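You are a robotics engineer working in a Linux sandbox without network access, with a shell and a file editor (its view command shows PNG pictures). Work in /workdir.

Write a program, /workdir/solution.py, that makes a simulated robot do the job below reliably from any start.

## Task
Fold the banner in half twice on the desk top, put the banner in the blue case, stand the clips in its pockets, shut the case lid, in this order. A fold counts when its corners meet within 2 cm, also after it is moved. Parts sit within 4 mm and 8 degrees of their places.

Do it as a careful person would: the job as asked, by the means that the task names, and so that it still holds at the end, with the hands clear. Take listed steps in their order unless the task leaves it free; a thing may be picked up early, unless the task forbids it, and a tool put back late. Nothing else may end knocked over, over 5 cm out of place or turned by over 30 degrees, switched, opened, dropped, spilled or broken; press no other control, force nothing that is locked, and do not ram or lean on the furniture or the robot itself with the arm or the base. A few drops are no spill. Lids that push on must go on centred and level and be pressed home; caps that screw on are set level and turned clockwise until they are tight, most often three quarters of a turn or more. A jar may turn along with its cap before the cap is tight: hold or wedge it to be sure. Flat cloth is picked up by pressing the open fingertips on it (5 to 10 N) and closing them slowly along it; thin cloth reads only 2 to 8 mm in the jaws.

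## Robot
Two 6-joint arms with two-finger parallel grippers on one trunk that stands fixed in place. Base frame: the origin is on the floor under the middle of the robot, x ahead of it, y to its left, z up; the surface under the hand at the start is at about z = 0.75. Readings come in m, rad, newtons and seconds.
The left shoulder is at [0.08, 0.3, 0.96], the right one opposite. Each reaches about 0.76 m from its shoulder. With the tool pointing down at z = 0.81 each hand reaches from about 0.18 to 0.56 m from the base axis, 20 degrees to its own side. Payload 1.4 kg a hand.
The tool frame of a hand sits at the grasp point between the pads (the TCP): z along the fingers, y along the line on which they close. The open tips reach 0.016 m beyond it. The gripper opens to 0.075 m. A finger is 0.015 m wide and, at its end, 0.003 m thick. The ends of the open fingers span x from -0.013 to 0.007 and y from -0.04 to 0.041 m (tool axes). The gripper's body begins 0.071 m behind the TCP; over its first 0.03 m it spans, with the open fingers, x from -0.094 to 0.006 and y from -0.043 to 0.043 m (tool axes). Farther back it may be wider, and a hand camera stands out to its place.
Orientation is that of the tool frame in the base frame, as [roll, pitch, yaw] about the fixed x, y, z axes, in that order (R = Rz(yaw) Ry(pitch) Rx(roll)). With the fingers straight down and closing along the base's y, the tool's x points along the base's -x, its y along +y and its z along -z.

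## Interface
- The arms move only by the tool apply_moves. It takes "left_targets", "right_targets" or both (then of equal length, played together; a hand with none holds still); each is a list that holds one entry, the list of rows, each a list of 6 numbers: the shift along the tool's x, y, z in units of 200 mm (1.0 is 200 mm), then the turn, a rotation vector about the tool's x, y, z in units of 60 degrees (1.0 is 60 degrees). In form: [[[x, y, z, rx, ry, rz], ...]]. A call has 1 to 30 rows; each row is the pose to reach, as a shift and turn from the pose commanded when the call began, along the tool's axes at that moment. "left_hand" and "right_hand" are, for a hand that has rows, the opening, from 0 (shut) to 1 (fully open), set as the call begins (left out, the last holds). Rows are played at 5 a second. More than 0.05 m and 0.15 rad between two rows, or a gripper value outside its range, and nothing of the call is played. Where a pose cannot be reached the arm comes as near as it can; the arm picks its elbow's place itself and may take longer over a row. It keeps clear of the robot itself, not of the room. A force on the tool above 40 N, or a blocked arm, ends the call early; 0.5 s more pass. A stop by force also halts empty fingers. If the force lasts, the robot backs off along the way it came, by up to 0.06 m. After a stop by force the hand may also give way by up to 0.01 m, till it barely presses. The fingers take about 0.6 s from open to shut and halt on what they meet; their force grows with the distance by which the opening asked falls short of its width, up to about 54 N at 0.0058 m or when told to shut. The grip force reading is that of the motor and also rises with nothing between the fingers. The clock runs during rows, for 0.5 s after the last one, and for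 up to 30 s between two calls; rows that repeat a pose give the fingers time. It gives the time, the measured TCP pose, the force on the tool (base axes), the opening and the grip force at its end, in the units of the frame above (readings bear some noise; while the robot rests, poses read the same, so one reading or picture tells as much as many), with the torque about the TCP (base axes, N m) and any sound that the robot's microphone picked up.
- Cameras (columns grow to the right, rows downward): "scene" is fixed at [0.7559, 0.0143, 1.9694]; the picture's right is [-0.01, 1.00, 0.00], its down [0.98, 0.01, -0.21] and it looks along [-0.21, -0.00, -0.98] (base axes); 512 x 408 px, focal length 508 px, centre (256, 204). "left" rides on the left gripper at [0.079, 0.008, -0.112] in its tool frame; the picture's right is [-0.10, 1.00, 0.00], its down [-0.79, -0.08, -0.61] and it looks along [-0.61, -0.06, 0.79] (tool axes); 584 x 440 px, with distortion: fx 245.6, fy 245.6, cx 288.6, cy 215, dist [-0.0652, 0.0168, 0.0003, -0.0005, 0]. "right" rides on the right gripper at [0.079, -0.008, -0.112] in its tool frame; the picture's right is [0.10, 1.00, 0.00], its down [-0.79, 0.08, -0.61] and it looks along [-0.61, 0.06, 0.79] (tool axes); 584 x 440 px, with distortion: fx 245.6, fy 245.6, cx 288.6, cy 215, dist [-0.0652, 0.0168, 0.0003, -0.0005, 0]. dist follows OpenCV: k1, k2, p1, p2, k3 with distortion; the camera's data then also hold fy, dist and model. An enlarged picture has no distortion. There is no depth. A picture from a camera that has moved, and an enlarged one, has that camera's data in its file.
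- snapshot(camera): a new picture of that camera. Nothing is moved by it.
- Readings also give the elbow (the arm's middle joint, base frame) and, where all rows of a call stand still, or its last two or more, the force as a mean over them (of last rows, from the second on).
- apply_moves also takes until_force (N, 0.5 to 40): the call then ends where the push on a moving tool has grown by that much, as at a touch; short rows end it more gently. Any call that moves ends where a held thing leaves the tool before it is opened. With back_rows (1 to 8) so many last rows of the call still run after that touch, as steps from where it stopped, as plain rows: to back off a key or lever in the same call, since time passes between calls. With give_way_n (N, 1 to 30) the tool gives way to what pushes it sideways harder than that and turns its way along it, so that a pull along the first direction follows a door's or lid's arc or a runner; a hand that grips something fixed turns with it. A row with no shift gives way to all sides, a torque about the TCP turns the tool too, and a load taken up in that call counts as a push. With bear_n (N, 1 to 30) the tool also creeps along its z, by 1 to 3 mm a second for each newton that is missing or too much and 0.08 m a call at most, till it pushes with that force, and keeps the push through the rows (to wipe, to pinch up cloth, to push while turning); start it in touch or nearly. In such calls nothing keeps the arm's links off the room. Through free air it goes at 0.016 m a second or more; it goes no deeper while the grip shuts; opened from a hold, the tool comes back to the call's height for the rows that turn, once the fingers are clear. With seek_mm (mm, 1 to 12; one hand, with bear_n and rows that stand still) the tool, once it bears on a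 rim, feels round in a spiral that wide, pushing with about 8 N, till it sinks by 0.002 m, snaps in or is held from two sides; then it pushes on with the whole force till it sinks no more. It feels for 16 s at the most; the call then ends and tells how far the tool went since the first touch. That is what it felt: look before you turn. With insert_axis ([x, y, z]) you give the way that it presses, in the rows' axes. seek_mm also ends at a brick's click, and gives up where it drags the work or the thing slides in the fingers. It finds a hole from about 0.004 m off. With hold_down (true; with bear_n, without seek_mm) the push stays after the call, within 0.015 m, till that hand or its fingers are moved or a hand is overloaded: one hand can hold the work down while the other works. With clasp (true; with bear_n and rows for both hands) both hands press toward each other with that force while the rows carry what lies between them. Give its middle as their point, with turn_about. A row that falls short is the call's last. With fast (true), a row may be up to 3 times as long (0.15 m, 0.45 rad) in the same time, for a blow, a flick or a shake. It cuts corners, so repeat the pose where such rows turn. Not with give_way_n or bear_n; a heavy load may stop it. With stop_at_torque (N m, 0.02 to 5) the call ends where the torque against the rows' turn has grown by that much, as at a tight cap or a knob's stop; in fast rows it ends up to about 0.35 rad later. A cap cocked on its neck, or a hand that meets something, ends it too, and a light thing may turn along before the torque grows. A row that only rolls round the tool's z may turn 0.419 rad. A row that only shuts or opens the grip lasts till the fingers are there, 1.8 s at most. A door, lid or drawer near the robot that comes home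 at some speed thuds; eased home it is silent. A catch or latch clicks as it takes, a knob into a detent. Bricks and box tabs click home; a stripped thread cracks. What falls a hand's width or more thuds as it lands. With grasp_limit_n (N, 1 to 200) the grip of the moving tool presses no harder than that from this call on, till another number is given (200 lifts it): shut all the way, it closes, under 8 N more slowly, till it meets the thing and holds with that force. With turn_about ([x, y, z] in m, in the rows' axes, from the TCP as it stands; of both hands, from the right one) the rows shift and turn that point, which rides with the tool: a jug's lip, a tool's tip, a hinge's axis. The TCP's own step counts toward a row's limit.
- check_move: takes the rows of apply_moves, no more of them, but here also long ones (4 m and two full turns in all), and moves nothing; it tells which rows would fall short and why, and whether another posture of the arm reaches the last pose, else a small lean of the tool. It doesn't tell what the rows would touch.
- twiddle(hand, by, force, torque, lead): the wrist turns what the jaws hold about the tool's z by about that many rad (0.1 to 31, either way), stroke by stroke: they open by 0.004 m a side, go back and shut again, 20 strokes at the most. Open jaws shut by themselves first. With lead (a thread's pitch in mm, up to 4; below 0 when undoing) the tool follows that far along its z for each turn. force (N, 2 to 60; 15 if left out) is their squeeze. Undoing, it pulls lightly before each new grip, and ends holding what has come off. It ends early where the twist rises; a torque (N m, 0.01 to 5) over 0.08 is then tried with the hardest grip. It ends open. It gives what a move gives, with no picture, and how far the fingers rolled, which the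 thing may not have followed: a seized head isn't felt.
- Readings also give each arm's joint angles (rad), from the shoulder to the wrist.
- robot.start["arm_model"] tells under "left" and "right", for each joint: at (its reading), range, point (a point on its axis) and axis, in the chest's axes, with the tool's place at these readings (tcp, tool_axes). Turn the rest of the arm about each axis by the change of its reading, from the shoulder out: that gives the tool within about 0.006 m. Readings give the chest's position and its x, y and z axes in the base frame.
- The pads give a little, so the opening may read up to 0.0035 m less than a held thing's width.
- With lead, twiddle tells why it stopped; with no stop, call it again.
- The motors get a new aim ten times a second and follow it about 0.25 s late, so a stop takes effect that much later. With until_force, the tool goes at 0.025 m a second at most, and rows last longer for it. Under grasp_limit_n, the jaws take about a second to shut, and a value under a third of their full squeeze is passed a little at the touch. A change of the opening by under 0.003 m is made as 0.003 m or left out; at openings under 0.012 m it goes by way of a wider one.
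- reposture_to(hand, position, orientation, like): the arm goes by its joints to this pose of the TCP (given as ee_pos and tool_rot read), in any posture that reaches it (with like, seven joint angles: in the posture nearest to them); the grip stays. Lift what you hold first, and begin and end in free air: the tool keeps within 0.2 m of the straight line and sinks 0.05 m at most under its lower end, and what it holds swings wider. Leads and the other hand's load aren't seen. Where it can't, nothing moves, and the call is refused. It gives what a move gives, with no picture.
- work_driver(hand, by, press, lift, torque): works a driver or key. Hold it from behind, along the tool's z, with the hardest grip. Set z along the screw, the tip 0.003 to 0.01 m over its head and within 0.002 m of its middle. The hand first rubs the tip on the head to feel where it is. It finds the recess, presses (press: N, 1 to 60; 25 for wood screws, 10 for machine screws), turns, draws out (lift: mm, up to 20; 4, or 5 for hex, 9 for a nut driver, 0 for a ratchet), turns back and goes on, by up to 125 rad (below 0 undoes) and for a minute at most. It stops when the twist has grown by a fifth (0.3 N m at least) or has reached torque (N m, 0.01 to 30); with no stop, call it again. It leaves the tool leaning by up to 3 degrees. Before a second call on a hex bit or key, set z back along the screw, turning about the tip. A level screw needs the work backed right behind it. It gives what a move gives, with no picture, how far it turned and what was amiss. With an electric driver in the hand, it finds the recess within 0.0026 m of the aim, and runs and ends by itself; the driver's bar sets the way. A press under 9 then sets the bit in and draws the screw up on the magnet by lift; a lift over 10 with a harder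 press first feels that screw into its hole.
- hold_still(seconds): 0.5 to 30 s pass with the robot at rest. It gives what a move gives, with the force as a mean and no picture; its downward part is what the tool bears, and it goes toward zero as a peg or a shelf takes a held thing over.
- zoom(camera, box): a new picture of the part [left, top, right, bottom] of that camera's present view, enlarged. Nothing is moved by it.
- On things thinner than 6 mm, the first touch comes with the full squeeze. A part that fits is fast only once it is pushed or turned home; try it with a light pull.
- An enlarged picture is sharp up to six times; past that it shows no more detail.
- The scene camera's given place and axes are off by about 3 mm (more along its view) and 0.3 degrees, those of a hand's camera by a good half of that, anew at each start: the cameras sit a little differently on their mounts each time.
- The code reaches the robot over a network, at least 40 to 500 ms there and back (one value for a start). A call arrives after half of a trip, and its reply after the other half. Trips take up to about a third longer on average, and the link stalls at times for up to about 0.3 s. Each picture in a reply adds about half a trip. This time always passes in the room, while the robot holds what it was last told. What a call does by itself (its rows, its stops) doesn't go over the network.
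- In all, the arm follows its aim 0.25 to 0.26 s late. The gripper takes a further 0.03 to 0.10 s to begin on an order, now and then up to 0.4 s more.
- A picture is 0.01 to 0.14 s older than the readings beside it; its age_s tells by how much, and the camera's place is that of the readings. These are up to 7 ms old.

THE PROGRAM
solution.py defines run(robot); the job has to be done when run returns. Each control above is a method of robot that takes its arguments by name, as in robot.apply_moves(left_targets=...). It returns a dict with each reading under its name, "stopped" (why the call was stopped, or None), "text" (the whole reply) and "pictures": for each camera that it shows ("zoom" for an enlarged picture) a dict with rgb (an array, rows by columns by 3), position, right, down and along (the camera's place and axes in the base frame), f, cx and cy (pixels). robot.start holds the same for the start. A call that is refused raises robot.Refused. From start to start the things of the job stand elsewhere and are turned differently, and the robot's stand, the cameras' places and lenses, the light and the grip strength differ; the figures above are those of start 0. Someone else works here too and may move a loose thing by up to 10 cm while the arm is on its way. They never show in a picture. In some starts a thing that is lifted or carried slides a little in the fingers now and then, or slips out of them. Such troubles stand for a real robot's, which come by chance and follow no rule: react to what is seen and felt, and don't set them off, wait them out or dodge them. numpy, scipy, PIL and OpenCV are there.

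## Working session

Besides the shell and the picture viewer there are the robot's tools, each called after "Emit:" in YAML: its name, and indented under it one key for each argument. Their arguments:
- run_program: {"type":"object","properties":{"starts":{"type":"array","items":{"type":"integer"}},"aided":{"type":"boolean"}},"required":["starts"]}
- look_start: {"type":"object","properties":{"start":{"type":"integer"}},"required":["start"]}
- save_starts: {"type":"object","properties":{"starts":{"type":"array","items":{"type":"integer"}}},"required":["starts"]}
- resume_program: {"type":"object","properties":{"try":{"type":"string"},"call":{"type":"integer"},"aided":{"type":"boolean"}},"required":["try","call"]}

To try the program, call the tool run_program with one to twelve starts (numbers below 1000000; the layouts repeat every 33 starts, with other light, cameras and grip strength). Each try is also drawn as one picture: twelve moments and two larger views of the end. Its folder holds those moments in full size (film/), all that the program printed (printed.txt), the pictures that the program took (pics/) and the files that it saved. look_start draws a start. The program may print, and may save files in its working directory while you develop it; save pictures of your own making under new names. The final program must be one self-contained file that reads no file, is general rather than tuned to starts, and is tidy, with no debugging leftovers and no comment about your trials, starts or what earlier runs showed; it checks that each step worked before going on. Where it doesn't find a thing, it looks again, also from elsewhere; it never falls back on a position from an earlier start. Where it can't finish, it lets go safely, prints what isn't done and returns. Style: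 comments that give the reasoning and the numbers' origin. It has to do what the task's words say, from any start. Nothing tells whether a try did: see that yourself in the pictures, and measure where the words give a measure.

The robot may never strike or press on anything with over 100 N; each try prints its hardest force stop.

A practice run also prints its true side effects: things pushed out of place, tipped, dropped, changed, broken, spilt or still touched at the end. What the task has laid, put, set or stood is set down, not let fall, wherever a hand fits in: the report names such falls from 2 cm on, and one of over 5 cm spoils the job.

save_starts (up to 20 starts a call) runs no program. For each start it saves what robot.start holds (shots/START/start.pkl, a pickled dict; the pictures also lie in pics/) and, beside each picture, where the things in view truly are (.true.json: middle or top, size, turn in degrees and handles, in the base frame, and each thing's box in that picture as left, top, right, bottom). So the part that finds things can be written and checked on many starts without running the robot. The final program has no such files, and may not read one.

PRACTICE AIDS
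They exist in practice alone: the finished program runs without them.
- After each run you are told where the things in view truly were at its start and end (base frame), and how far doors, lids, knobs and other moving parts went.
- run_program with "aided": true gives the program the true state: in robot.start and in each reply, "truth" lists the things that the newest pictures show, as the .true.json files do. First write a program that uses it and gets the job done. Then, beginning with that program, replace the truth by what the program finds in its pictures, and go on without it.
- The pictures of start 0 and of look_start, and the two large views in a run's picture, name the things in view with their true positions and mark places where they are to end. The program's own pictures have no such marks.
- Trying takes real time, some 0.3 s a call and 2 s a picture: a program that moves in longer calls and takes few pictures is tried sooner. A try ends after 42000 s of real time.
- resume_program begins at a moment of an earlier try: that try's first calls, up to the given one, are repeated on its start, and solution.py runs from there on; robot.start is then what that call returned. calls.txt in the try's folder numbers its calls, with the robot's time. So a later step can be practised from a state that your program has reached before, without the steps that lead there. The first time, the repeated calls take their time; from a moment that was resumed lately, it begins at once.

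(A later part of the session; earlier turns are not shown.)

```bash
cd /workdir; cat dev/e11.py; echo ------; cat dev/e12.py; echo -----; cat dev/mock.py; cat dev/b.sh dev/r.sh dev/last.sh; ls runs | tail -30
```

```text
def truth(s,tag,view=True):
    v=s.eyes.banner()
    if view: save_view(v,tag)
    return ban(s.eyes.robot.last,tag)
def fold1(a,e,s,tips):
    if not s.take(tips): return
    span=s.hang(0.35)
    if span is None: return
    s.lay(span,0.265,0.09); C=truth(s,'laid'); checkpoint('laid',a,e,(s.yaws,span))
    if C is None: return
    for h in HANDS: e.from_hand(h)
    near=sorted(sorted(C,key=lambda c:c[2]+c[0])[:2],key=lambda c:-c[1]); along=unit(near[0]-near[1])[:2]; back=-across(along)
    mid=(near[0]+near[1])[:2]/2
    def st(out,h):
        r={}
        for k in HANDS:
            xy=mid+out*back+SIDE[k]*along*(span-0.008)/2; R=upright(k,at(xy,h+TIP),s.yaws[k])[1]; r[k]=(at(xy,h)-TIP*R[:,2],R)
        return r
    s.carry([st(.15,.09),st(.10,.075),st(.065,.05)],0.1)
    for h in HANDS: e.from_hand(h)
    s.carry([st(.04,.025),st(.032,.008)],0.05)
    for h in HANDS: e.from_hand(h); p,R=a.pose(h); log('tips',h[0],mm(p+TIP*R[:,2]-[0,0,.75]))
    ban(e.robot.last,'down')
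    a.grip(dict.fromkeys(HANDS,0.05))
    a.follow({h:[raised(a.aim[h],0.05)] for h in HANDS},0.1)
    for h in HANDS: e.from_hand(h)
    s.park(); C=truth(s,'fold1'); checkpoint('fold1',a,e)
    log('FOLD1',mm(C[0]-C[1]),mm(C[3]-C[2]))
    return max(norm(C[0]-C[1]),norm(C[3]-C[2]))<0.06
def tips_pose(hand,xy,h,yaw,tilt):
    R=tool(yaw,tilt); return at(xy,h)-TIP*R[:,2],R
def fold2(a,e,s,rot):
    C=truth(s,'',False); L,Rr=sorted([(C[0]+C[1])[:2]/2,(C[2]+C[3])[:2]/2],key=lambda c:-c[1])
    along=unit(L-Rr); back=-across(along)
    place=L+0.055*back-0.013*along; goal=Rr+0.055*back+0.013*along
    best=None
    for hand in HANDS:
        for yaw in (bearing(along),bearing(-along)):
            sg=1 if yaw>0 else -1
            over=max(abs(wrap(yaw-outward(hand,p))) for p in (place,goal))-1.9
            if over>0.45: continue
            yaw-=sg*max(over,0)
            t1=[t for t in np.arange(rot,-0.62,-0.1) if all(joint_room(hand,*tips_pose(hand,place,h,yaw,-sg*t))>0.1 for h in(-.015,.05))]
            t2=[t for t in np.arange(rot,-0.62,-0.1) if all(joint_room(hand,*tips_pose(hand,goal,h,yaw,sg*t))>0.1 and s.case.clearance(hand,tips_pose(hand,goal,h,yaw,sg*t))>0.012 for h in(.005,.05))]
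            if t1 and t2 and (best is None or t1[0]+t2[0]-max(over,0)>best[0]): best=(t1[0]+t2[0]-max(over,0),hand,yaw,-sg*t1[0],sg*t2[0])
    log('fold2',best)
    if not best: return
    _,hand,yaw,t1,t2=best
    p=Pinch(s.case,hand,place,0); p.axes=tool(yaw,t1)
    s.spy=lambda tag,hands:[e.from_hand(h) for h in hands]
    if not s.pinch([p]): return
    ban(e.robot.last,'lifted')
    def st(u): return within_reach(hand,tips_pose(hand,place+(goal-place)*(1-np.cos(u))/2,0.014+0.12*np.sin(u)**0.8,yaw,t1+(t2-t1)*u/np.pi))
    a.go(hand,*[st(u) for u in np.radians([20,45,70,90,110,135,150])],speed=0.12); e.from_hand(hand)
    a.go(hand,*[st(u) for u in np.radians([165,179.9])],speed=0.05); e.from_hand(hand); ban(e.robot.last,'down')
    a.grip({hand:0.05}); a.go(hand,(a.aim[hand][0]-0.05*a.aim[hand][1][:,2],a.aim[hand][1]),speed=0.1); e.from_hand(hand)
    s.park(); C=truth(s,'fold2'); checkpoint('fold2',a,e); log('FOLD2',mm(C-C.mean(0)))
    return np.linalg.norm(C-C.mean(0),axis=1).max()<0.06
def stow(a,e,s,scoop):
    C=truth(s,'',False); v=e.banner(); c=np.array([C[:,0].min(),C[:,1].max()])
    P=v.line; box=cv2.boxPoints(cv2.minAreaRect(P.astype(np.float32))); d=[unit(box[1]-box[0]),unit(box[2]-box[1])]; along=max(d,key=lambda u:abs(u[1])); along=along*np.sign(along[1]); back=-across(along)
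    if scoop: p=Pinch(s.case,'right',c+0.045*back+0.015*along,bearing(along),0.3,0.06)
    else: p=Pinch(s.case,'right',c+0.045*back+0.014*along,bearing(back),0.3,0.06)
    log('stow',scoop,p.cost)
    if p.cost==np.inf or not s.pinch([p]): return
    ban(e.robot.last,'lifted')
    yaw=yaw_of(p.axes)-bearing(back)+s.case.yaw
    def st(x,y,h): return upright('right',s.case.point([x,y,h+TIP]),yaw)
    a.go('right',upright('right',at(p.place+[-0.03,0.03],0.15),yaw),upright('right',at(p.place+[-0.08,0.06],0.3),yaw),st(-0.03,0.07,0.3),speed=0.15,wait=4); e.from_hand('right'); ban(e.robot.last,'hung')
    a.go('right',st(0,0.1,0.21),st(0,0.06,0.165),st(0,-0.04,0.075),st(0,-0.08,0.018),speed=0.1); e.from_hand('right')
    a.grip({'right':0.05}); a.go('right',raised(a.aim['right'],0.08),speed=0.1); e.from_hand('right'); s.park()
    e.scene(e.case.point(box_corners([-0.15,-0.15,0],[0.15,0.15,0.05]))); C=ban(e.robot.last,'stowed'); log('STOWED',mm(C-C.mean(0)))
def main(robot):
    n=which(robot)
    a,e=begin(robot)
    c=ClipHands(a,e); c.clear_lane(e.banner().line[::5]); checkpoint('lane',a,e)
    s=Spreader(a,e); s.over_edge=n in (0,4,7,17,22)
    tips=s.spread(6)
    if tips:
        checkpoint('edge',a,e)
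        fold1(a,e,s,tips) and fold2(a,e,s,0.5 if n%2 else 0.0) and stow(a,e,s,n%4<2)
------
def truth(s,tag,view=True):
    v=s.eyes.banner()
    if view: save_view(v,tag)
    s.view=v
    return ban(s.eyes.robot.last,tag)
class Scoop:
    def __init__(s,hand,edge,inward,yaw,tilt=0.0,opening=0.04,outside=0.006,stack=0.001):
        s.hand,s.opening,s.inward=hand,opening,inward
        s.place=edge+(opening/2-outside)*inward; s.reach=opening-outside
        s.level=tool(yaw,tilt); s.axes=turn(np.append(-across(inward),0)*stack/opening)@s.level
    def pose(s,rise,shift=(0,0)): return at(s.place+shift,rise)-TIP*s.axes[:,2],s.axes
def tipinfo(a,p):
    q,R=a.pose(p.hand); t=q+TIP*R[:,2]; y=R[:,1]*np.sign(R[:2,1]@p.inward)
    return f"{p.hand[0]} in {1000*(t[:2]-p.place)@p.inward:.0f} side {1000*(t[:2]-p.place)@across(p.inward):.0f} z {1000*(t[2]-.75):.1f} lean {np.degrees(y[2]):.1f} gap {a.gap(p.hand)}"
def scoop(s,ps,depth=0.02,pics=True):
    a=s.arms; e=s.eyes
    s.travel({p.hand:p.pose(0.04) for p in ps},{p.hand:p.opening for p in ps},height=0.09)
    a.follow({p.hand:[p.pose(0.012)] for p in ps},0.1,wait=1)
    sh={p.hand:(p.pose(0.012)[0]-a.pose(p.hand)[0])[:2] for p in ps}
    a.follow({p.hand:[p.pose(-depth,sh[p.hand])] for p in ps},0.07)
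    log(' press',[tipinfo(a,p) for p in ps])
    if pics: [e.from_hand(p.hand) for p in ps]
    for share in (0.5,1.0):
        a.play({p.hand:[p.pose(-depth,sh[p.hand]+p.inward*p.opening/2*share)] for p in ps},{p.hand:p.opening*(1-share) for p in ps},grasp_limit_n=30)
        log(' close',[tipinfo(a,p) for p in ps])
        if pics and share<1: [e.from_hand(p.hand) for p in ps]
    a.follow({p.hand:[p.pose(0.03,p.inward*p.opening/2)] for p in ps},0.12)
    log(' up',[tipinfo(a,p) for p in ps])
    if pics: [e.from_hand(p.hand) for p in ps]; ban(e.robot.last,'lifted')
    return all(s.holds(p.hand) for p in ps)
def tips_pose(hand,xy,h,R):
    R=within_reach(hand,(at(xy,h)-TIP*R[:,2],R))[1]
    return at(xy,h)-TIP*R[:,2],R
def release(s,hands,gap=0.06):
    a=s.arms
    for h in hands: s.eyes.from_hand(h); p,R=a.pose(h); log(' tips',h[0],mm(p+TIP*R[:,2]-[0,0,.75]),'aim',mm(a.aim[h][0]+TIP*a.aim[h][1][:,2]-[0,0,.75]))
    ban(s.eyes.robot.last,'down')
    a.grip(dict.fromkeys(hands,gap))
    a.follow({h:[raised(a.aim[h],0.05)] for h in hands},0.1)
    for h in hands: s.eyes.from_hand(h)
    s.park()
def near_pair(C): return sorted(sorted(C,key=lambda c:c[2]+c[0])[:2],key=lambda c:-c[1])
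def corner_fold(s):
    a=s.arms; C=truth(s,'flat'); L,R=[c[:2] for c in near_pair(C)]
    along=unit(L-R); back=-across(along); d0=unit(back-along); d1=unit(back+along)
    p=Scoop('left',L,d0,bearing(d0)+np.pi/2)
    if not scoop(s,[p]): return
    A,B=L+p.reach*d0,R+p.reach*d1
    def st(u): return tips_pose('left',A+(B-A)*(1-np.cos(u))/2+0.02*back*np.sin(u),0.005+0.14*np.sin(u),tool(bearing(d0)+np.pi/2-u/2))
    a.go('left',*[st(u) for u in np.radians([20,45,70,90,110,135,155])],speed=0.15); s.eyes.from_hand('left')
    a.go('left',*[st(u) for u in np.radians([168,180])],speed=0.06)
    release(s,['left'])
    C=truth(s,'corner'); checkpoint('corner',a,s.eyes,(R,along))
    return R,along
def double_fold(s,R,along):
    a=s.arms; e=s.eyes; back=-across(along)
    C=truth(s,'',False); pair=sorted(C,key=lambda c:norm(c[:2]-R))[:2]; log('PAIR',mm(pair[1]-pair[0]))
    R=R+along*max((c[:2]-R)@along for c in pair)+back*min((c[:2]-R)@back for c in pair)
    line=s.view.line; M=line[np.argmax((line-R)@unit(along-1.5*back)-10*(norm(along)*np.abs((line-R)@back)>0.05))]; log('M',mm(M),mm(norm(M-R)))
    ps=[Scoop('left',M-0.018*along,back,bearing(-along),0.35,stack=0.003),Scoop('right',R+0.018*along,back,bearing(along),0.35,stack=0.003)]
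    if not scoop(s,ps): return
    G={'left':tool(-np.pi/2,0.35),'right':tool(np.pi/2,0.35)}
    span=norm(ps[0].place-ps[1].place); mid=s.case.place[1]+CASE_HALF+0.11+span/2
    def ab(x,h,sp): return {k:tips_pose(k,(x,mid+SIDE[k]*sp/2),h,G[k]) for k in HANDS}
    x=s.edge+0.005
    if not s.carry([ab(s.edge+0.12,0.2,span-0.01),ab(x,0.33,span-0.01)],0.25): return
    s.carry([ab(x,0.33,span+0.005)],0.1); log('span',mm(s.span()),mm(span)); hung(s,'hang'); e.from_hand('left')
    s.shake({h:a.aim[h] for h in HANDS},{h:np.array([0.05,0,-0.03]) for h in HANDS}); hung(s,'shaken'); e.from_hand('left'); e.from_hand('right')
    s.carry([ab(x,0.3,span),ab(x+0.11,0.235,span),ab(s.edge+0.26,0.11,span),ab(s.edge+0.3,0.09,span)],0.17)
    C=truth(s,'laid'); checkpoint('laid',a,e,(span,G))
    for h in HANDS: e.from_hand(h)
    pair=sorted(C,key=lambda c:c[2])[:2]; log('TRAIL',mm(pair[1]-pair[0])); T=(pair[0]+pair[1])[:2]/2
    along=np.array([0,1.]); back=-across(along)
    def st(out,h): return {k:tips_pose(k,T+out*back+along*(0.018+(span-0.003)*(k=='left')),h,G[k]) for k in HANDS}
    s.carry([st(.15,.09),st(.10,.075),st(.065,.05)],0.1)
    for h in HANDS: e.from_hand(h)
    s.carry([st(.04,.025),st(.032,.008)],0.05)
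    release(s,HANDS,0.05)
    C=truth(s,'fold2'); checkpoint('fold2',a,e); log('FOLD2',mm(C-C.mean(0)))
    return np.linalg.norm(C-C.mean(0),axis=1).max()<0.05
def stow(s,off=0.06):
    a=s.arms; e=s.eyes; C=truth(s,'',False); c=np.array([C[:,0].mean(),C[:,1].min()])
    box=cv2.boxPoints(cv2.minAreaRect(s.view.line.astype(np.float32))); d=[unit(box[1]-box[0]),unit(box[2]-box[1])]; along=max(d,key=lambda u:abs(u[1])); along=along*np.sign(along[1]); back=-across(along)
    p=Scoop('right',c+off*back,along,bearing(back),0.0,opening=0.05,outside=0.008,stack=0.006)
    if not scoop(s,[p]): return
    def st(y,h): return tips_pose('right',s.case.point([-0.045+off,y,0])[:2],h,tool(s.case.yaw))
    a.go('right',st(0.19,0.06),st(0.14,0.085),st(0.03,0.085),speed=0.08); e.from_hand('right'); e.banner(); ban(e.robot.last,'over')
    a.go('right',st(-0.075,0.085),speed=0.08); e.from_hand('right')
    a.go('right',st(-0.085,0.05),st(-0.07,0.02),st(-0.066,0.013),speed=0.05)
    release(s,['right'],0.05)
    e.scene(e.case.point(box_corners([-0.15,-0.15,0],[0.15,0.2,0.05]))); C=ban(e.robot.last,'stowed'); log('STOWED',mm(C-C.mean(0)))
def main(robot):
    a,e=begin(robot); s=Spreader(a,e)
    r=corner_fold(s)
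    r and double_fold(s,*r) and stow(s)
-----
"""kinematic mock: python3 dev/mock.py START  (runs solution.py)"""
import sys,os,pickle,json,time
os.makedirs('/tmp/mock',exist_ok=True)
exec(open('/workdir/solution.py').read())
np.set_printoptions(precision=3,suppress=True,linewidth=200)
class Mock:
    class Refused(Exception): pass
    def __init__(s,n,clipsonly=False):
        s.start=pickle.load(open(f'/workdir/shots/{n}/start.pkl','rb'))
        T=json.load(open(f'/workdir/shots/{n}/pics/000_scene.true.json'))['things']; s.start['truth']=T
        l=[x for x in T if x['name']=='case lid'][0]; s.case=Case(l['pivot'][0]-.131,l['pivot'][1],0)
        s.clips=[[np.array([*x['centre'][:2],.75]),yawed(np.radians(x['yaw']))] for x in T if 'clip' in x['name']]
        s.cmd={h:(np.array(s.start[h+'_ee_pos']),Rotation.from_euler('xyz',s.start[h+'_tool_rot']).as_matrix()) for h in HANDS}
        s.q={h:joints_for(h,*s.cmd[h])[0] for h in HANDS}; s.gap={h:.075 for h in HANDS}; s.held={}; s.t=0
        s.cam={}
        for h in HANDS:
            p=s.start['pictures'][h]; o,R=s.cmd[h]; s.cam[h]=(R.T@(np.array(p['position'])-o),[R.T@np.array(p[k]) for k in('right','down','along')])
        s.o=s.case.place+[-.175,0]; s.stage=0; s.minclear=1
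        s.polys=[[(.12,.47),(.18,.48),(.25,.53),(.33,.5),(.33,.38),(.2,.4),(.17,.45)],[(.12,.24),(.17,.3),(.15,.5),(.07,.5),(.06,.32)],
                 [(.26,.2),(.26,.68),(.03,.53),(.08,.44),(.03,.36)],[(.04,.19),(.3,.22),(.3,.56),(.04,.59)],[(.04,.19),(.34,.19),(.34,.59),(.04,.59)],[(.04,.19),(.19,.19),(.19,.59),(.04,.59)],[(.04,.19),(.19,.19),(.19,.39),(.04,.39)],[(.13,-.1),(.28,-.1),(.28,.1),(.13,.1)]]
    def poly(s): return np.array(s.polys[min(s.stage,len(s.polys)-1)])+s.o
    def state(s):
        r=dict(time=round(s.t,1),stopped=None,text='',pictures={})
        for h in HANDS:
            p,R=pose_for(h,s.q[h]); r.update({h+'_ee_pos':p.tolist(),h+'_tool_rot':Rotation.from_matrix(R).as_euler('xyz').tolist(),h+'_finger_gap':s.gap[h],h+'_force':[0,0,0],h+'_elbow':arm_spheres(h,(p,R))[0][0].tolist()})
        return r
    def hold_still(s,seconds): s.t+=seconds; return s.state()
    def apply_moves(s,**k):
        n=0
        for h in HANDS:
            p,R=pose_for(h,s.q[h])
            if h+'_hand' in k:
                assert h+'_targets' in k
                g=k[h+'_hand']*.075
                if g==0 and s.gap[h]>0.001 and h not in s.held:
                    near=[c for c in s.clips if norm(c[0]+[0,0,.025]-p)<.03]
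                    if near: c=near[0]; s.held[h]=(c,R.T@(c[0]-p),R.T@c[1]); s.gap[h]=.024
                    elif p[2]<.79: s.held[h]='cloth'; s.gap[h]=.002; s.stage+= s.stage==0
                    elif norm(p-s.case.on_lid(.27))<.02: s.held[h]='lid'; s.gap[h]=.048
                    else: s.gap[h]=0
                elif g>0:
                    if s.held.pop(h,None)=='cloth' and 'cloth' not in s.held.values(): s.stage+=1+(s.stage==3)
                    s.gap[h]=g
            if h+'_targets' in k:
                rows=np.array(k[h+'_targets'][0]); assert 1<=len(rows)<=30 and n in(0,len(rows)); n=len(rows); o,A=s.cmd[h]; last=(o,A)
                for r in rows:
                    pose=(o+A@r[:3]*.2,A@turn(r[3:]*np.pi/3))
                    if stride(last,pose)>(.15 if k.get('fast') else .05): raise s.Refused('row too long')
                    last=pose; q=joints_for(h,*pose)[0]; s.q[h]=np.clip(s.q[h],q-JOINT_DRAG/.8,q+JOINT_DRAG/.8); now=pose_for(h,s.q[h])
                    if s.held.get(h)=='lid': v=s.case.local(now[0])-HINGE; s.case.lid=np.arctan2(v[2],-v[0])
                    c=s.case.clearance(h,now,False)
                    if c<0.01 and s.held.get(h)!='lid' and s.case.lid>1: log('MOCK near lid',h,round(c,3),now[0].round(3))
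                    low=arm_spheres(h,now); z=(low[0][:,2]-low[1])[[5,6,7,8,9,14,15]].min()
                    if z<.757: log('MOCK low',h,round(z,3))
                s.cmd[h]=last
                if isinstance(s.held.get(h),tuple): c,dp,dR=s.held[h]; p,R=pose_for(h,s.q[h]); c[0],c[1]=p+R@dp,R@dR
        a,b=(arm_spheres(h,pose_for(h,s.q[h])) for h in HANDS); d=(np.linalg.norm(a[0][:,None]-b[0],axis=-1)-a[1][:,None]-b[1]).min()
        if d<0.01: log('MOCK arms near',round(d,3))
        s.t+=.2*n+.7; return s.state()
    def render(s,pic,shape):
        pic=dict(pic,rgb=np.zeros(shape+(3,),np.uint8)); c=Camera(pic)
        px=np.stack(np.meshgrid(np.arange(shape[1]),np.arange(shape[0])),-1).reshape(-1,2); rays=c.rays(px)
        rgb=np.tile([150.,135,110],(len(px),1)); depth=np.full(len(px),np.inf)
        parts=[(s.case.solid(),[(150,150,160),(50,95,190)])]+[(CLIP.placed(*k),[0,(210,110,45)]) for k in s.clips]
        parts.append((Solid.of([([-.28,-.025,-.002],[-.258,.025,.002],1)],.01).placed(s.case.point(HINGE),turn([0,s.case.lid,0])),[0,(210,110,45)]))
        for so,col in parts:
            P=c.pixels(so.edges()[0]); m=((px>P.min(0)-9)&(px<P.max(0)+9)).all(1); i=np.flatnonzero(m)
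            if len(i)==0: continue
            pa,d=so.trace(c.position,rays[i]); hit=d<depth[i]
            for v in (0,1): rgb[i[hit&(pa==v)]]=col[v]
            depth[i[hit]]=d[hit]
        m=np.zeros(shape,np.uint8); P=s.poly(); P=np.vstack([np.linspace(a,b,9) for a,b in zip(P,np.roll(P,-1,0))]); cv2.fillPoly(m,[(c.pixels([at(p,.003) for p in P])*8).round().astype(np.int32)],1,shift=3)
        rgb[(m.ravel()>0)&((depth==np.inf)|(s.stage>=7))]=(85,50,140)
        pic['rgb']=cv2.GaussianBlur(rgb.reshape(shape+(3,)),(0,0),.7).astype(np.uint8); return pic
    def reply(s,k,pic):
        s.t+=.2; P=s.poly()
        return dict(time=round(s.t,1),pictures={k:pic},stopped=None,text='',truth=[dict(name='banner',own_corners=[at(p,0).round(3).tolist() for p in (P[[0,0,3,3]] if s.stage==5 else P[[0]*4] if s.stage==6 else P[:4])],lies_open=0,top_z=0)]+[dict(name='clip',centre=c[0].round(4).tolist(),yaw=round(np.degrees(bearing(c[1][:,0]))),tilt=0) for c in s.clips])
    def snapshot(s,camera):
        pic=dict(s.start['pictures'][camera])
        if camera!='scene':
            p,R=pose_for(camera,s.q[camera]); o,ax=s.cam[camera]; pic.update(position=p+R@o,right=R@ax[0],down=R@ax[1],along=R@ax[2])
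        return s.reply(camera,s.render(pic,pic['rgb'].shape[:2]))
    def zoom(s,camera,box):
        p=dict(s.start['pictures']['scene']); k=min(512/(box[2]-box[0]),408/(box[3]-box[1]))
        p['f']*=k; p['cx']=(p['cx']-box[0])*k; p['cy']=(p['cy']-box[1])*k
        if 'fy' in p: p['fy']*=k
        return s.reply('zoom',s.render(p,(int(k*(box[3]-box[1])),int(k*(box[2]-box[0])))))
_sp=ClothHands.span; ClothHands.span=lambda s:min(_sp(s),0.45 if s.arms.robot.r.stage<2 else 0.355)
n=int(sys.argv[1]); os.makedirs(f'/tmp/mock/{n}',exist_ok=True); os.chdir(f'/tmp/mock/{n}'); os.system('rm -f log.txt view*')
M=Mock(n); M.stage=int(sys.argv[2]) if len(sys.argv)>2 else 0
run(M); print(open('log.txt').read() if os.path.exists('log.txt') else '')
#!/bin/bash
cd /workdir; cat src/*.py dev/dbg.py dev/$1.py > solution.py; python3 -m py_compile solution.py && echo built
#!/bin/bash
# r.sh eN ckfile... : build with embedded checkpoints
cd /workdir; E=$1; shift; cat src/*.py dev/dbg.py dev/$E.py > solution.py
python3 - "$@" <<'P'
import sys,base64,pickle
with open('solution.py','a') as f:
    for p in sys.argv[1:]:
        b=open(p,'rb').read(); c=pickle.loads(b); print(p,'call',c['n'],'t',c['t'])
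        f.write(f"CK[{p!r}]={base64.b64encode(b)!r}\n")
P
python3 -m py_compile solution.py && echo built
#!/bin/bash
# prints log.txt of the last batch of runs (optional grep pattern)
B=$(ls runs | tail -1 | cut -d_ -f1)
for R in runs/${B}_*; do echo "== $R"; cat $R/log.txt 2>/dev/null | grep -E "${1:-.}" | cut -c1-${2:-200}; done
012_start2
012_start7
013_start0
013_start13
013_start14
013_start15
013_start16
013_start17
013_start2
013_start22
013_start24
013_start27
013_start4
013_start7
014_start15
015_start2
016_start0
016_start13
016_start15
016_start17
016_start2
016_start22
016_start25
016_start27
016_start30
016_start4
016_start7
016_start8
017_start0
018_start0
```

```bash
cd /workdir; ls runs/016_start0 runs/016_start0/film | head -60; cat runs/016_start0/log.txt | cut -c1-220; cat dev/ps.py dev/views.sh; cat shots/0/pics/000_scene.true.json | head -c 3500
```

```text
runs/016_start0:
calls.txt
ck_cal.pkl
ck_edge.pkl
ck_fold1.pkl
ck_fold2.pkl
ck_laid.pkl
ck_lane.pkl
film
film.png
log.txt
pics
printed.txt
solution.py
view01.jpg
view02.jpg
view03.jpg
view04.jpg
view05.jpg
view06.jpg
view07.jpg

runs/016_start0/film:
00_0s.png
01_16s.png
02_40s.png
03_57s.png
04_81s.png
05_97s.png
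06_117s.png
07_132s.png
08_164s.png
09_191s.png
10_220s.png
11_258s.png
[1.9|15] case [ 0.4372 -0.3183  0.0033] 0.9 [np.float64(0.91), np.float64(0.23), np.float64(0.14), np.float64(0.0), np.float64(0.0), np.float64(0.0)]
[1.9|18] cal scene [-5.4  3.4 -1.9] [-0.14 -0.18  0.18] 0.93
[6.1|28] cal right [ 5.6 -0.1  0.9] [2.13 0.52 3.07] 0.84
[8.9|40] cal right [ 0.9 -1.7 -0.1] [ 0.71 -0.8   0.29] 0.81
[12.6|54] cal right [ 6.7 -5.5  2.3] [ 0.17  0.5  -0.36] 0.92
[19.0|73] cal left [ 0.7 -3.6 -0.4] [ 0.43 -0.73  2.34] 0.86
[21.5|83] cal left [-0.2 -5.5  1.5] [ 0.79 -0.55 -0.34] 0.81
[23.9|93] cal left [ 0.7  0.5 12.1] [ 0.79  0.1  -0.57] 0.69
[27.6|103] checkpoint cal 18
[27.6|108] clips [(array([0.438, 0.323]), 87, np.float64(0.97)), (array([0.511, 0.489]), 4, np.float64(0.95)), (array([0.567, 0.25 ]), 33, np.float64(0.92)), (array([0.611, 0.326]), 78, np.float64(0.75))]
[31.8|121] sight l [-0.  3.] 74 foot -2.5 1.0
[35.2|131] pick l [0.61  0.329] yaw 74 tilt 0.6 twist 0.0 off [ 0.9 -0.3  1.5]
[37.1|135] gap 0.0244
[41.3|149] put l [0.362 0.472] off [-2.1  2.9 -2.2] [-0.9, 0.1, 6.8]
[45.9|164] clips [(array([0.357, 0.474]), 31, np.float64(0.99)), (array([0.438, 0.323]), 87, np.float64(0.97)), (array([0.511, 0.489]), 4, np.float64(0.95)), (array([0.567, 0.25 ]), 33, np.float64(0.91))]
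[49.2|173] sight l [-1.  3.] 83 foot -3.3 1.0
[52.6|180] pick l [0.437 0.326] yaw 83 tilt 0.0 twist 0.0 off [-2.1  1.1 -0.7]
[54.4|184] gap 0.0244
[58.4|195] put l [0.362 0.552] off [-4.1  1.4 -1. ] [1.1, 0.4, 4.4]
[63.0|206] clips [(array([0.354, 0.55 ]), 40, np.float64(1.0)), (array([0.357, 0.474]), 30, np.float64(0.99)), (array([0.511, 0.489]), 4, np.float64(0.95)), (array([0.567, 0.25 ]), 33, np.float64(0.91))]
[66.4|213] sight l [2. 2.] 33 foot -4.3 1.0
[69.8|219] pick l [0.569 0.252] yaw 33 tilt 0.1 twist 0.0 off [-5.6  0.1  5.4]
[71.7|224] gap 0.0244
[75.8|238] put l [0.442 0.552] off [-4.2  2.1  1.1] [0.4, -0.8, 2.1]
[80.5|250] clips [(array([0.354, 0.55 ]), 40, np.float64(1.0)), (array([0.357, 0.474]), 30, np.float64(0.99)), (array([0.439, 0.557]), 33, np.float64(1.0)), (array([0.511, 0.489]), 4, np.float64(0.95))]
[80.5|250] checkpoint lane 53
[80.5|252]   ban  [[410,130,24],[492,93,1],[665,91,1],[648,201,1]] 0.28 62 [93,173,111,249]
[80.5|252] ROUND diagonal False
[93.3|330] pinch l [453,128] yaw -87 [1,2,0] [12,2,0] 0.0018
[97.4|362]    single corners-left [[0,-1,-2],[1,0,-26],[4,-8,-44],[-3,3,-34]]
[102.9|401]    shaken corners-left [[0,-1,-2],[2,-2,-26],[5,-10,-44],[-2,-1,-34]]
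[106.6|428] tail [428,-27] 428
[106.6|428]   ban  [[362,337,187],[399,288,2],[425,-27,1],[399,184,1]] 0.4 200 [195,316,213,244]
[118.4|514] pinch r [431,2] yaw -6 [2,1,2] [2,-1,2] 0.0018
[127.0|578] taut 476 499
[127.0|580]    hang corners-left [[-2,-1,-3],[0,-17,-21],[-1,-46,-3],[1,-30,-18]]
[131.6|629]    shaken corners-left [[-1,-1,-3],[0,-17,-22],[0,-46,-3],[2,-29,-18]]
[143.9|723]   ban  [[558,412,1],[352,241,1],[560,-45,1],[386,97,1]] 0.58 24 [268,354,225,359]
[143.9|723] ROUND edge True
[156.2|803] pinch l [385,237] yaw -95 [3,1,-3] [15,1,-3] 0.0022
[156.2|803] pinch r [579,-36] yaw 30 [10,6,6] [15,16,6] 0.0024
[163.3|868] taut 351 385
[163.3|872]    hang corners-left [[-4,3,-24],[0,0,-1],[-1,-35,0],[0,-36,-25]]
[167.9|921]    shaken corners-left [[-5,2,-24],[0,0,-1],[-1,-35,1],[-2,-35,-24]]
[184.9|1052]   ban  [[342,285,17],[547,263,1],[533,-103,2],[347,-116,1]] 0.81 32 [207,366,186,401]
[184.9|1052] edge [0.341 0.285] [ 0.349 -0.116] 0.401 405 -1.26
[184.9|1052] checkpoint edge 101
[195.7|1133] pinch l [358,261] yaw 35 [-3,0,-3] [2,-7,-3] 0.0018
[195.7|1133] pinch r [369,-96] yaw -44 [1,-1,1] [7,7,1] 0.002
[202.2|1186] taut 363 385
[202.2|1190]    hang corners-left [[2,2,1],[3,-2,-27],[8,-38,-24],[0,-35,-2]]
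[206.8|1226]    shaken corners-left [[2,2,1],[1,-2,-27],[8,-38,-24],[0,-35,-2]]
[212.7|1278]   ban laid [[582,297,109],[343,262,1],[401,-137,1],[557,-67,83]] 0.69 114 [265,403,190,366]
[212.7|1278] checkpoint laid 116
[220.2|1353] tips l [380,238,12]
[220.2|1359] tips r [426,-103,5]
[220.2|1359]   ban down [[404,255,25],[344,260,1],[394,-142,1],[420,-106,1]] 0.48 31 [65,405,44,362]
[228.0|1402]   ban fold1 [[331,268,8],[340,259,1],[406,-136,1],[405,-120,3]] 0.5 18 [15,400,16,395]
[228.0|1402] checkpoint fold1 130
[228.0|1402] FOLD1 [-9,9,7] [-1,16,2]
[228.0|1404]   ban  [[331,268,8],[340,259,1],[406,-136,1],[405,-120,3]] 0.5 18 [15,400,16,395]
[228.0|1404] fold2 (np.float64(-0.4), 'left', -1.3938664664851768, np.float64(0.0), np.float64(0.4))
[241.3|1484] pinch l [392,260] yaw -80 [1,3,-2] [4,4,-2] 0.002
[241.3|1487]   ban lifted [[367,270,23],[343,265,1],[406,-136,1],[405,-119,3]] 0.48 51 [33,406,17,391]
[249.6|1544]   ban down [[440,-97,25],[349,17,4],[406,-137,1],[408,-125,4]] 0.26 50 [147,164,13,47]
[257.0|1574]   ban fold2 [[424,-113,22],[349,17,4],[406,-137,1],[408,-125,4]] 0.27 51 [151,164,13,27]
[257.0|1574] checkpoint fold2 147
[257.0|1574] FOLD2 [[27,-24,14],[-48,106,-4],[9,-48,-7],[11,-36,-4]]
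"""ps.py RUN COLS W pattern-list(indices or suffix): contact sheet of a run's pictures -> v/a.png"""
import sys,glob,cv2,numpy as np,os,re
R=sys.argv[1]; cols=int(sys.argv[2]); W=int(sys.argv[3])
if R=='last': R=sorted(os.listdir('/workdir/runs'))[-1]
fs=[]
for r in R.split(','):
    al=sorted(glob.glob(f'/workdir/runs/{r}/pics/*.png'),key=lambda f:int(os.path.basename(f).split('_')[0]))
    for a in sys.argv[4:]:
        m=re.fullmatch(r'(\d+)-(\d+)(\w*)',a)
        if m: fs+=[f for f in al if int(m[1])<=int(os.path.basename(f).split('_')[0])<=int(m[2]) and m[3] in f.split('/')[-1]]
        elif a.isdigit(): fs+=[f for f in al if int(os.path.basename(f).split('_')[0])==int(a)]
        else: fs+=[f for f in al if re.search(a,os.path.basename(f))]
H=int(W*0.77); ims=[]
for f in fs:
    i=cv2.imread(f)
    if os.environ.get('CROP') and i.shape[1]==584: i=i[110:400,100:480]
    i=cv2.resize(i,(W,H),interpolation=cv2.INTER_AREA); cv2.putText(i,f.split('/')[-3][4:]*(',' in R)+' '+os.path.basename(f)[:-4],(3,12),0,0.45,(0,255,255),1); ims.append(i)
ims+=[ims[0]*0]*(-len(ims)%cols)
cv2.imwrite('/workdir/v/a.png',np.vstack([np.hstack(ims[k:k+cols]) for k in range(0,len(ims),cols)])); print(len(fs))
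#!/bin/bash
# one row per start of the last batch (or batch $2): view*.jpg, scaled to width $1
cd /workdir; python3 - "$@" <<'P'
import glob,sys,cv2,numpy as np,os
w=int(sys.argv[1]) if len(sys.argv)>1 else 300
B=sys.argv[2] if len(sys.argv)>2 else sorted(os.listdir('runs'))[-1].split('_')[0]
pat=sys.argv[3] if len(sys.argv)>3 else 'view*.jpg'
rows=[]
for R in sorted(glob.glob(f'runs/{B}*')):
    ims=[cv2.imread(f) for f in sorted(glob.glob(R+'/'+pat))]
    if not ims: continue
    h=int(w*ims[0].shape[0]/ims[0].shape[1]); ims=[cv2.resize(i,(w,h),interpolation=cv2.INTER_AREA) for i in ims]
    n=max(1,2400//w)
    for k in range(0,len(ims),n):
        r=np.hstack(ims[k:k+n]); cv2.putText(r,R[5:],(3,14),0,0.5,(0,255,255),1); rows.append(r)
W=max(r.shape[1] for r in rows)
cv2.imwrite('v/a.png',np.vstack([np.pad(r,((0,2),(0,W-r.shape[1]),(0,0))) for r in rows]))
P
{"time_s": 0.0, "things": [{"name": "banner", "centre": [0.558, 0.104, 0.769], "corners": [[0.41, 0.13, 0.774], [0.481, 0.052, 0.767], [0.683, 0.076, 0.752], [0.678, 0.186, 0.753]], "top_z": 0.812, "own_corners": [[0.41, 0.13, 0.774], [0.492, 0.093, 0.751], [0.665, 0.091, 0.751], [0.648, 0.201, 0.751]], "lies_open": 0.28, "box": [257, 173, 333, 291]}, {"name": "desk top", "top": [0.535, 0.01, 0.75], "size": [0.94, 0.55], "yaw": -90.0}, {"name": "banner case", "top": [0.466, -0.315, 0.754], "size": [0.248, 0.187], "yaw": -90.0}, {"name": "orange banner clip", "centre": [0.506, 0.49, 0.765], "size": [0.04, 0.025, 0.03], "yaw": -175.0, "tilt": 0, "foot_top_z": [0.75, 0.78], "box": [444, 202, 461, 222]}, {"name": "orange banner clip", "centre": [0.563, 0.251, 0.765], "size": [0.04, 0.025, 0.03], "yaw": 34.0, "tilt": 0, "foot_top_z": [0.75, 0.78], "box": [345, 225, 365, 246]}, {"name": "orange banner clip", "centre": [0.606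, 0.327, 0.765], "size": [0.04, 0.025, 0.03], "yaw": -106.0, "tilt": 0, "foot_top_z": [0.75, 0.78], "box": [377, 245, 398, 261]}, {"name": "orange banner clip", "centre": [0.433, 0.323, 0.765], "size": [0.04, 0.025, 0.03], "yaw": -97.0, "tilt": 0, "foot_top_z": [0.75, 0.78], "box": [373, 187, 391, 190]}, {"name": "case lid", "centre": [0.601, -0.315, 0.924], "handles": [[0.636, -0.315, 1.056]], "moves": "turns", "axis": [0.0, 1.0, 0.0], "pivot": [0.566, -0.315, 0.796], "now": 105.0, "shut_open": [0.0, 105.0], "box": [4, 231, 168, 250]}, {"name": "blue case", "centre": [0.435, -0.315, 0.772], "size": [0.256, 0.256, 0.044], "yaw": -90.0, "tilt": 0, "foot_top_z": [0.75, 0.794], "box": [60, 128, 176, 235]}]}
```

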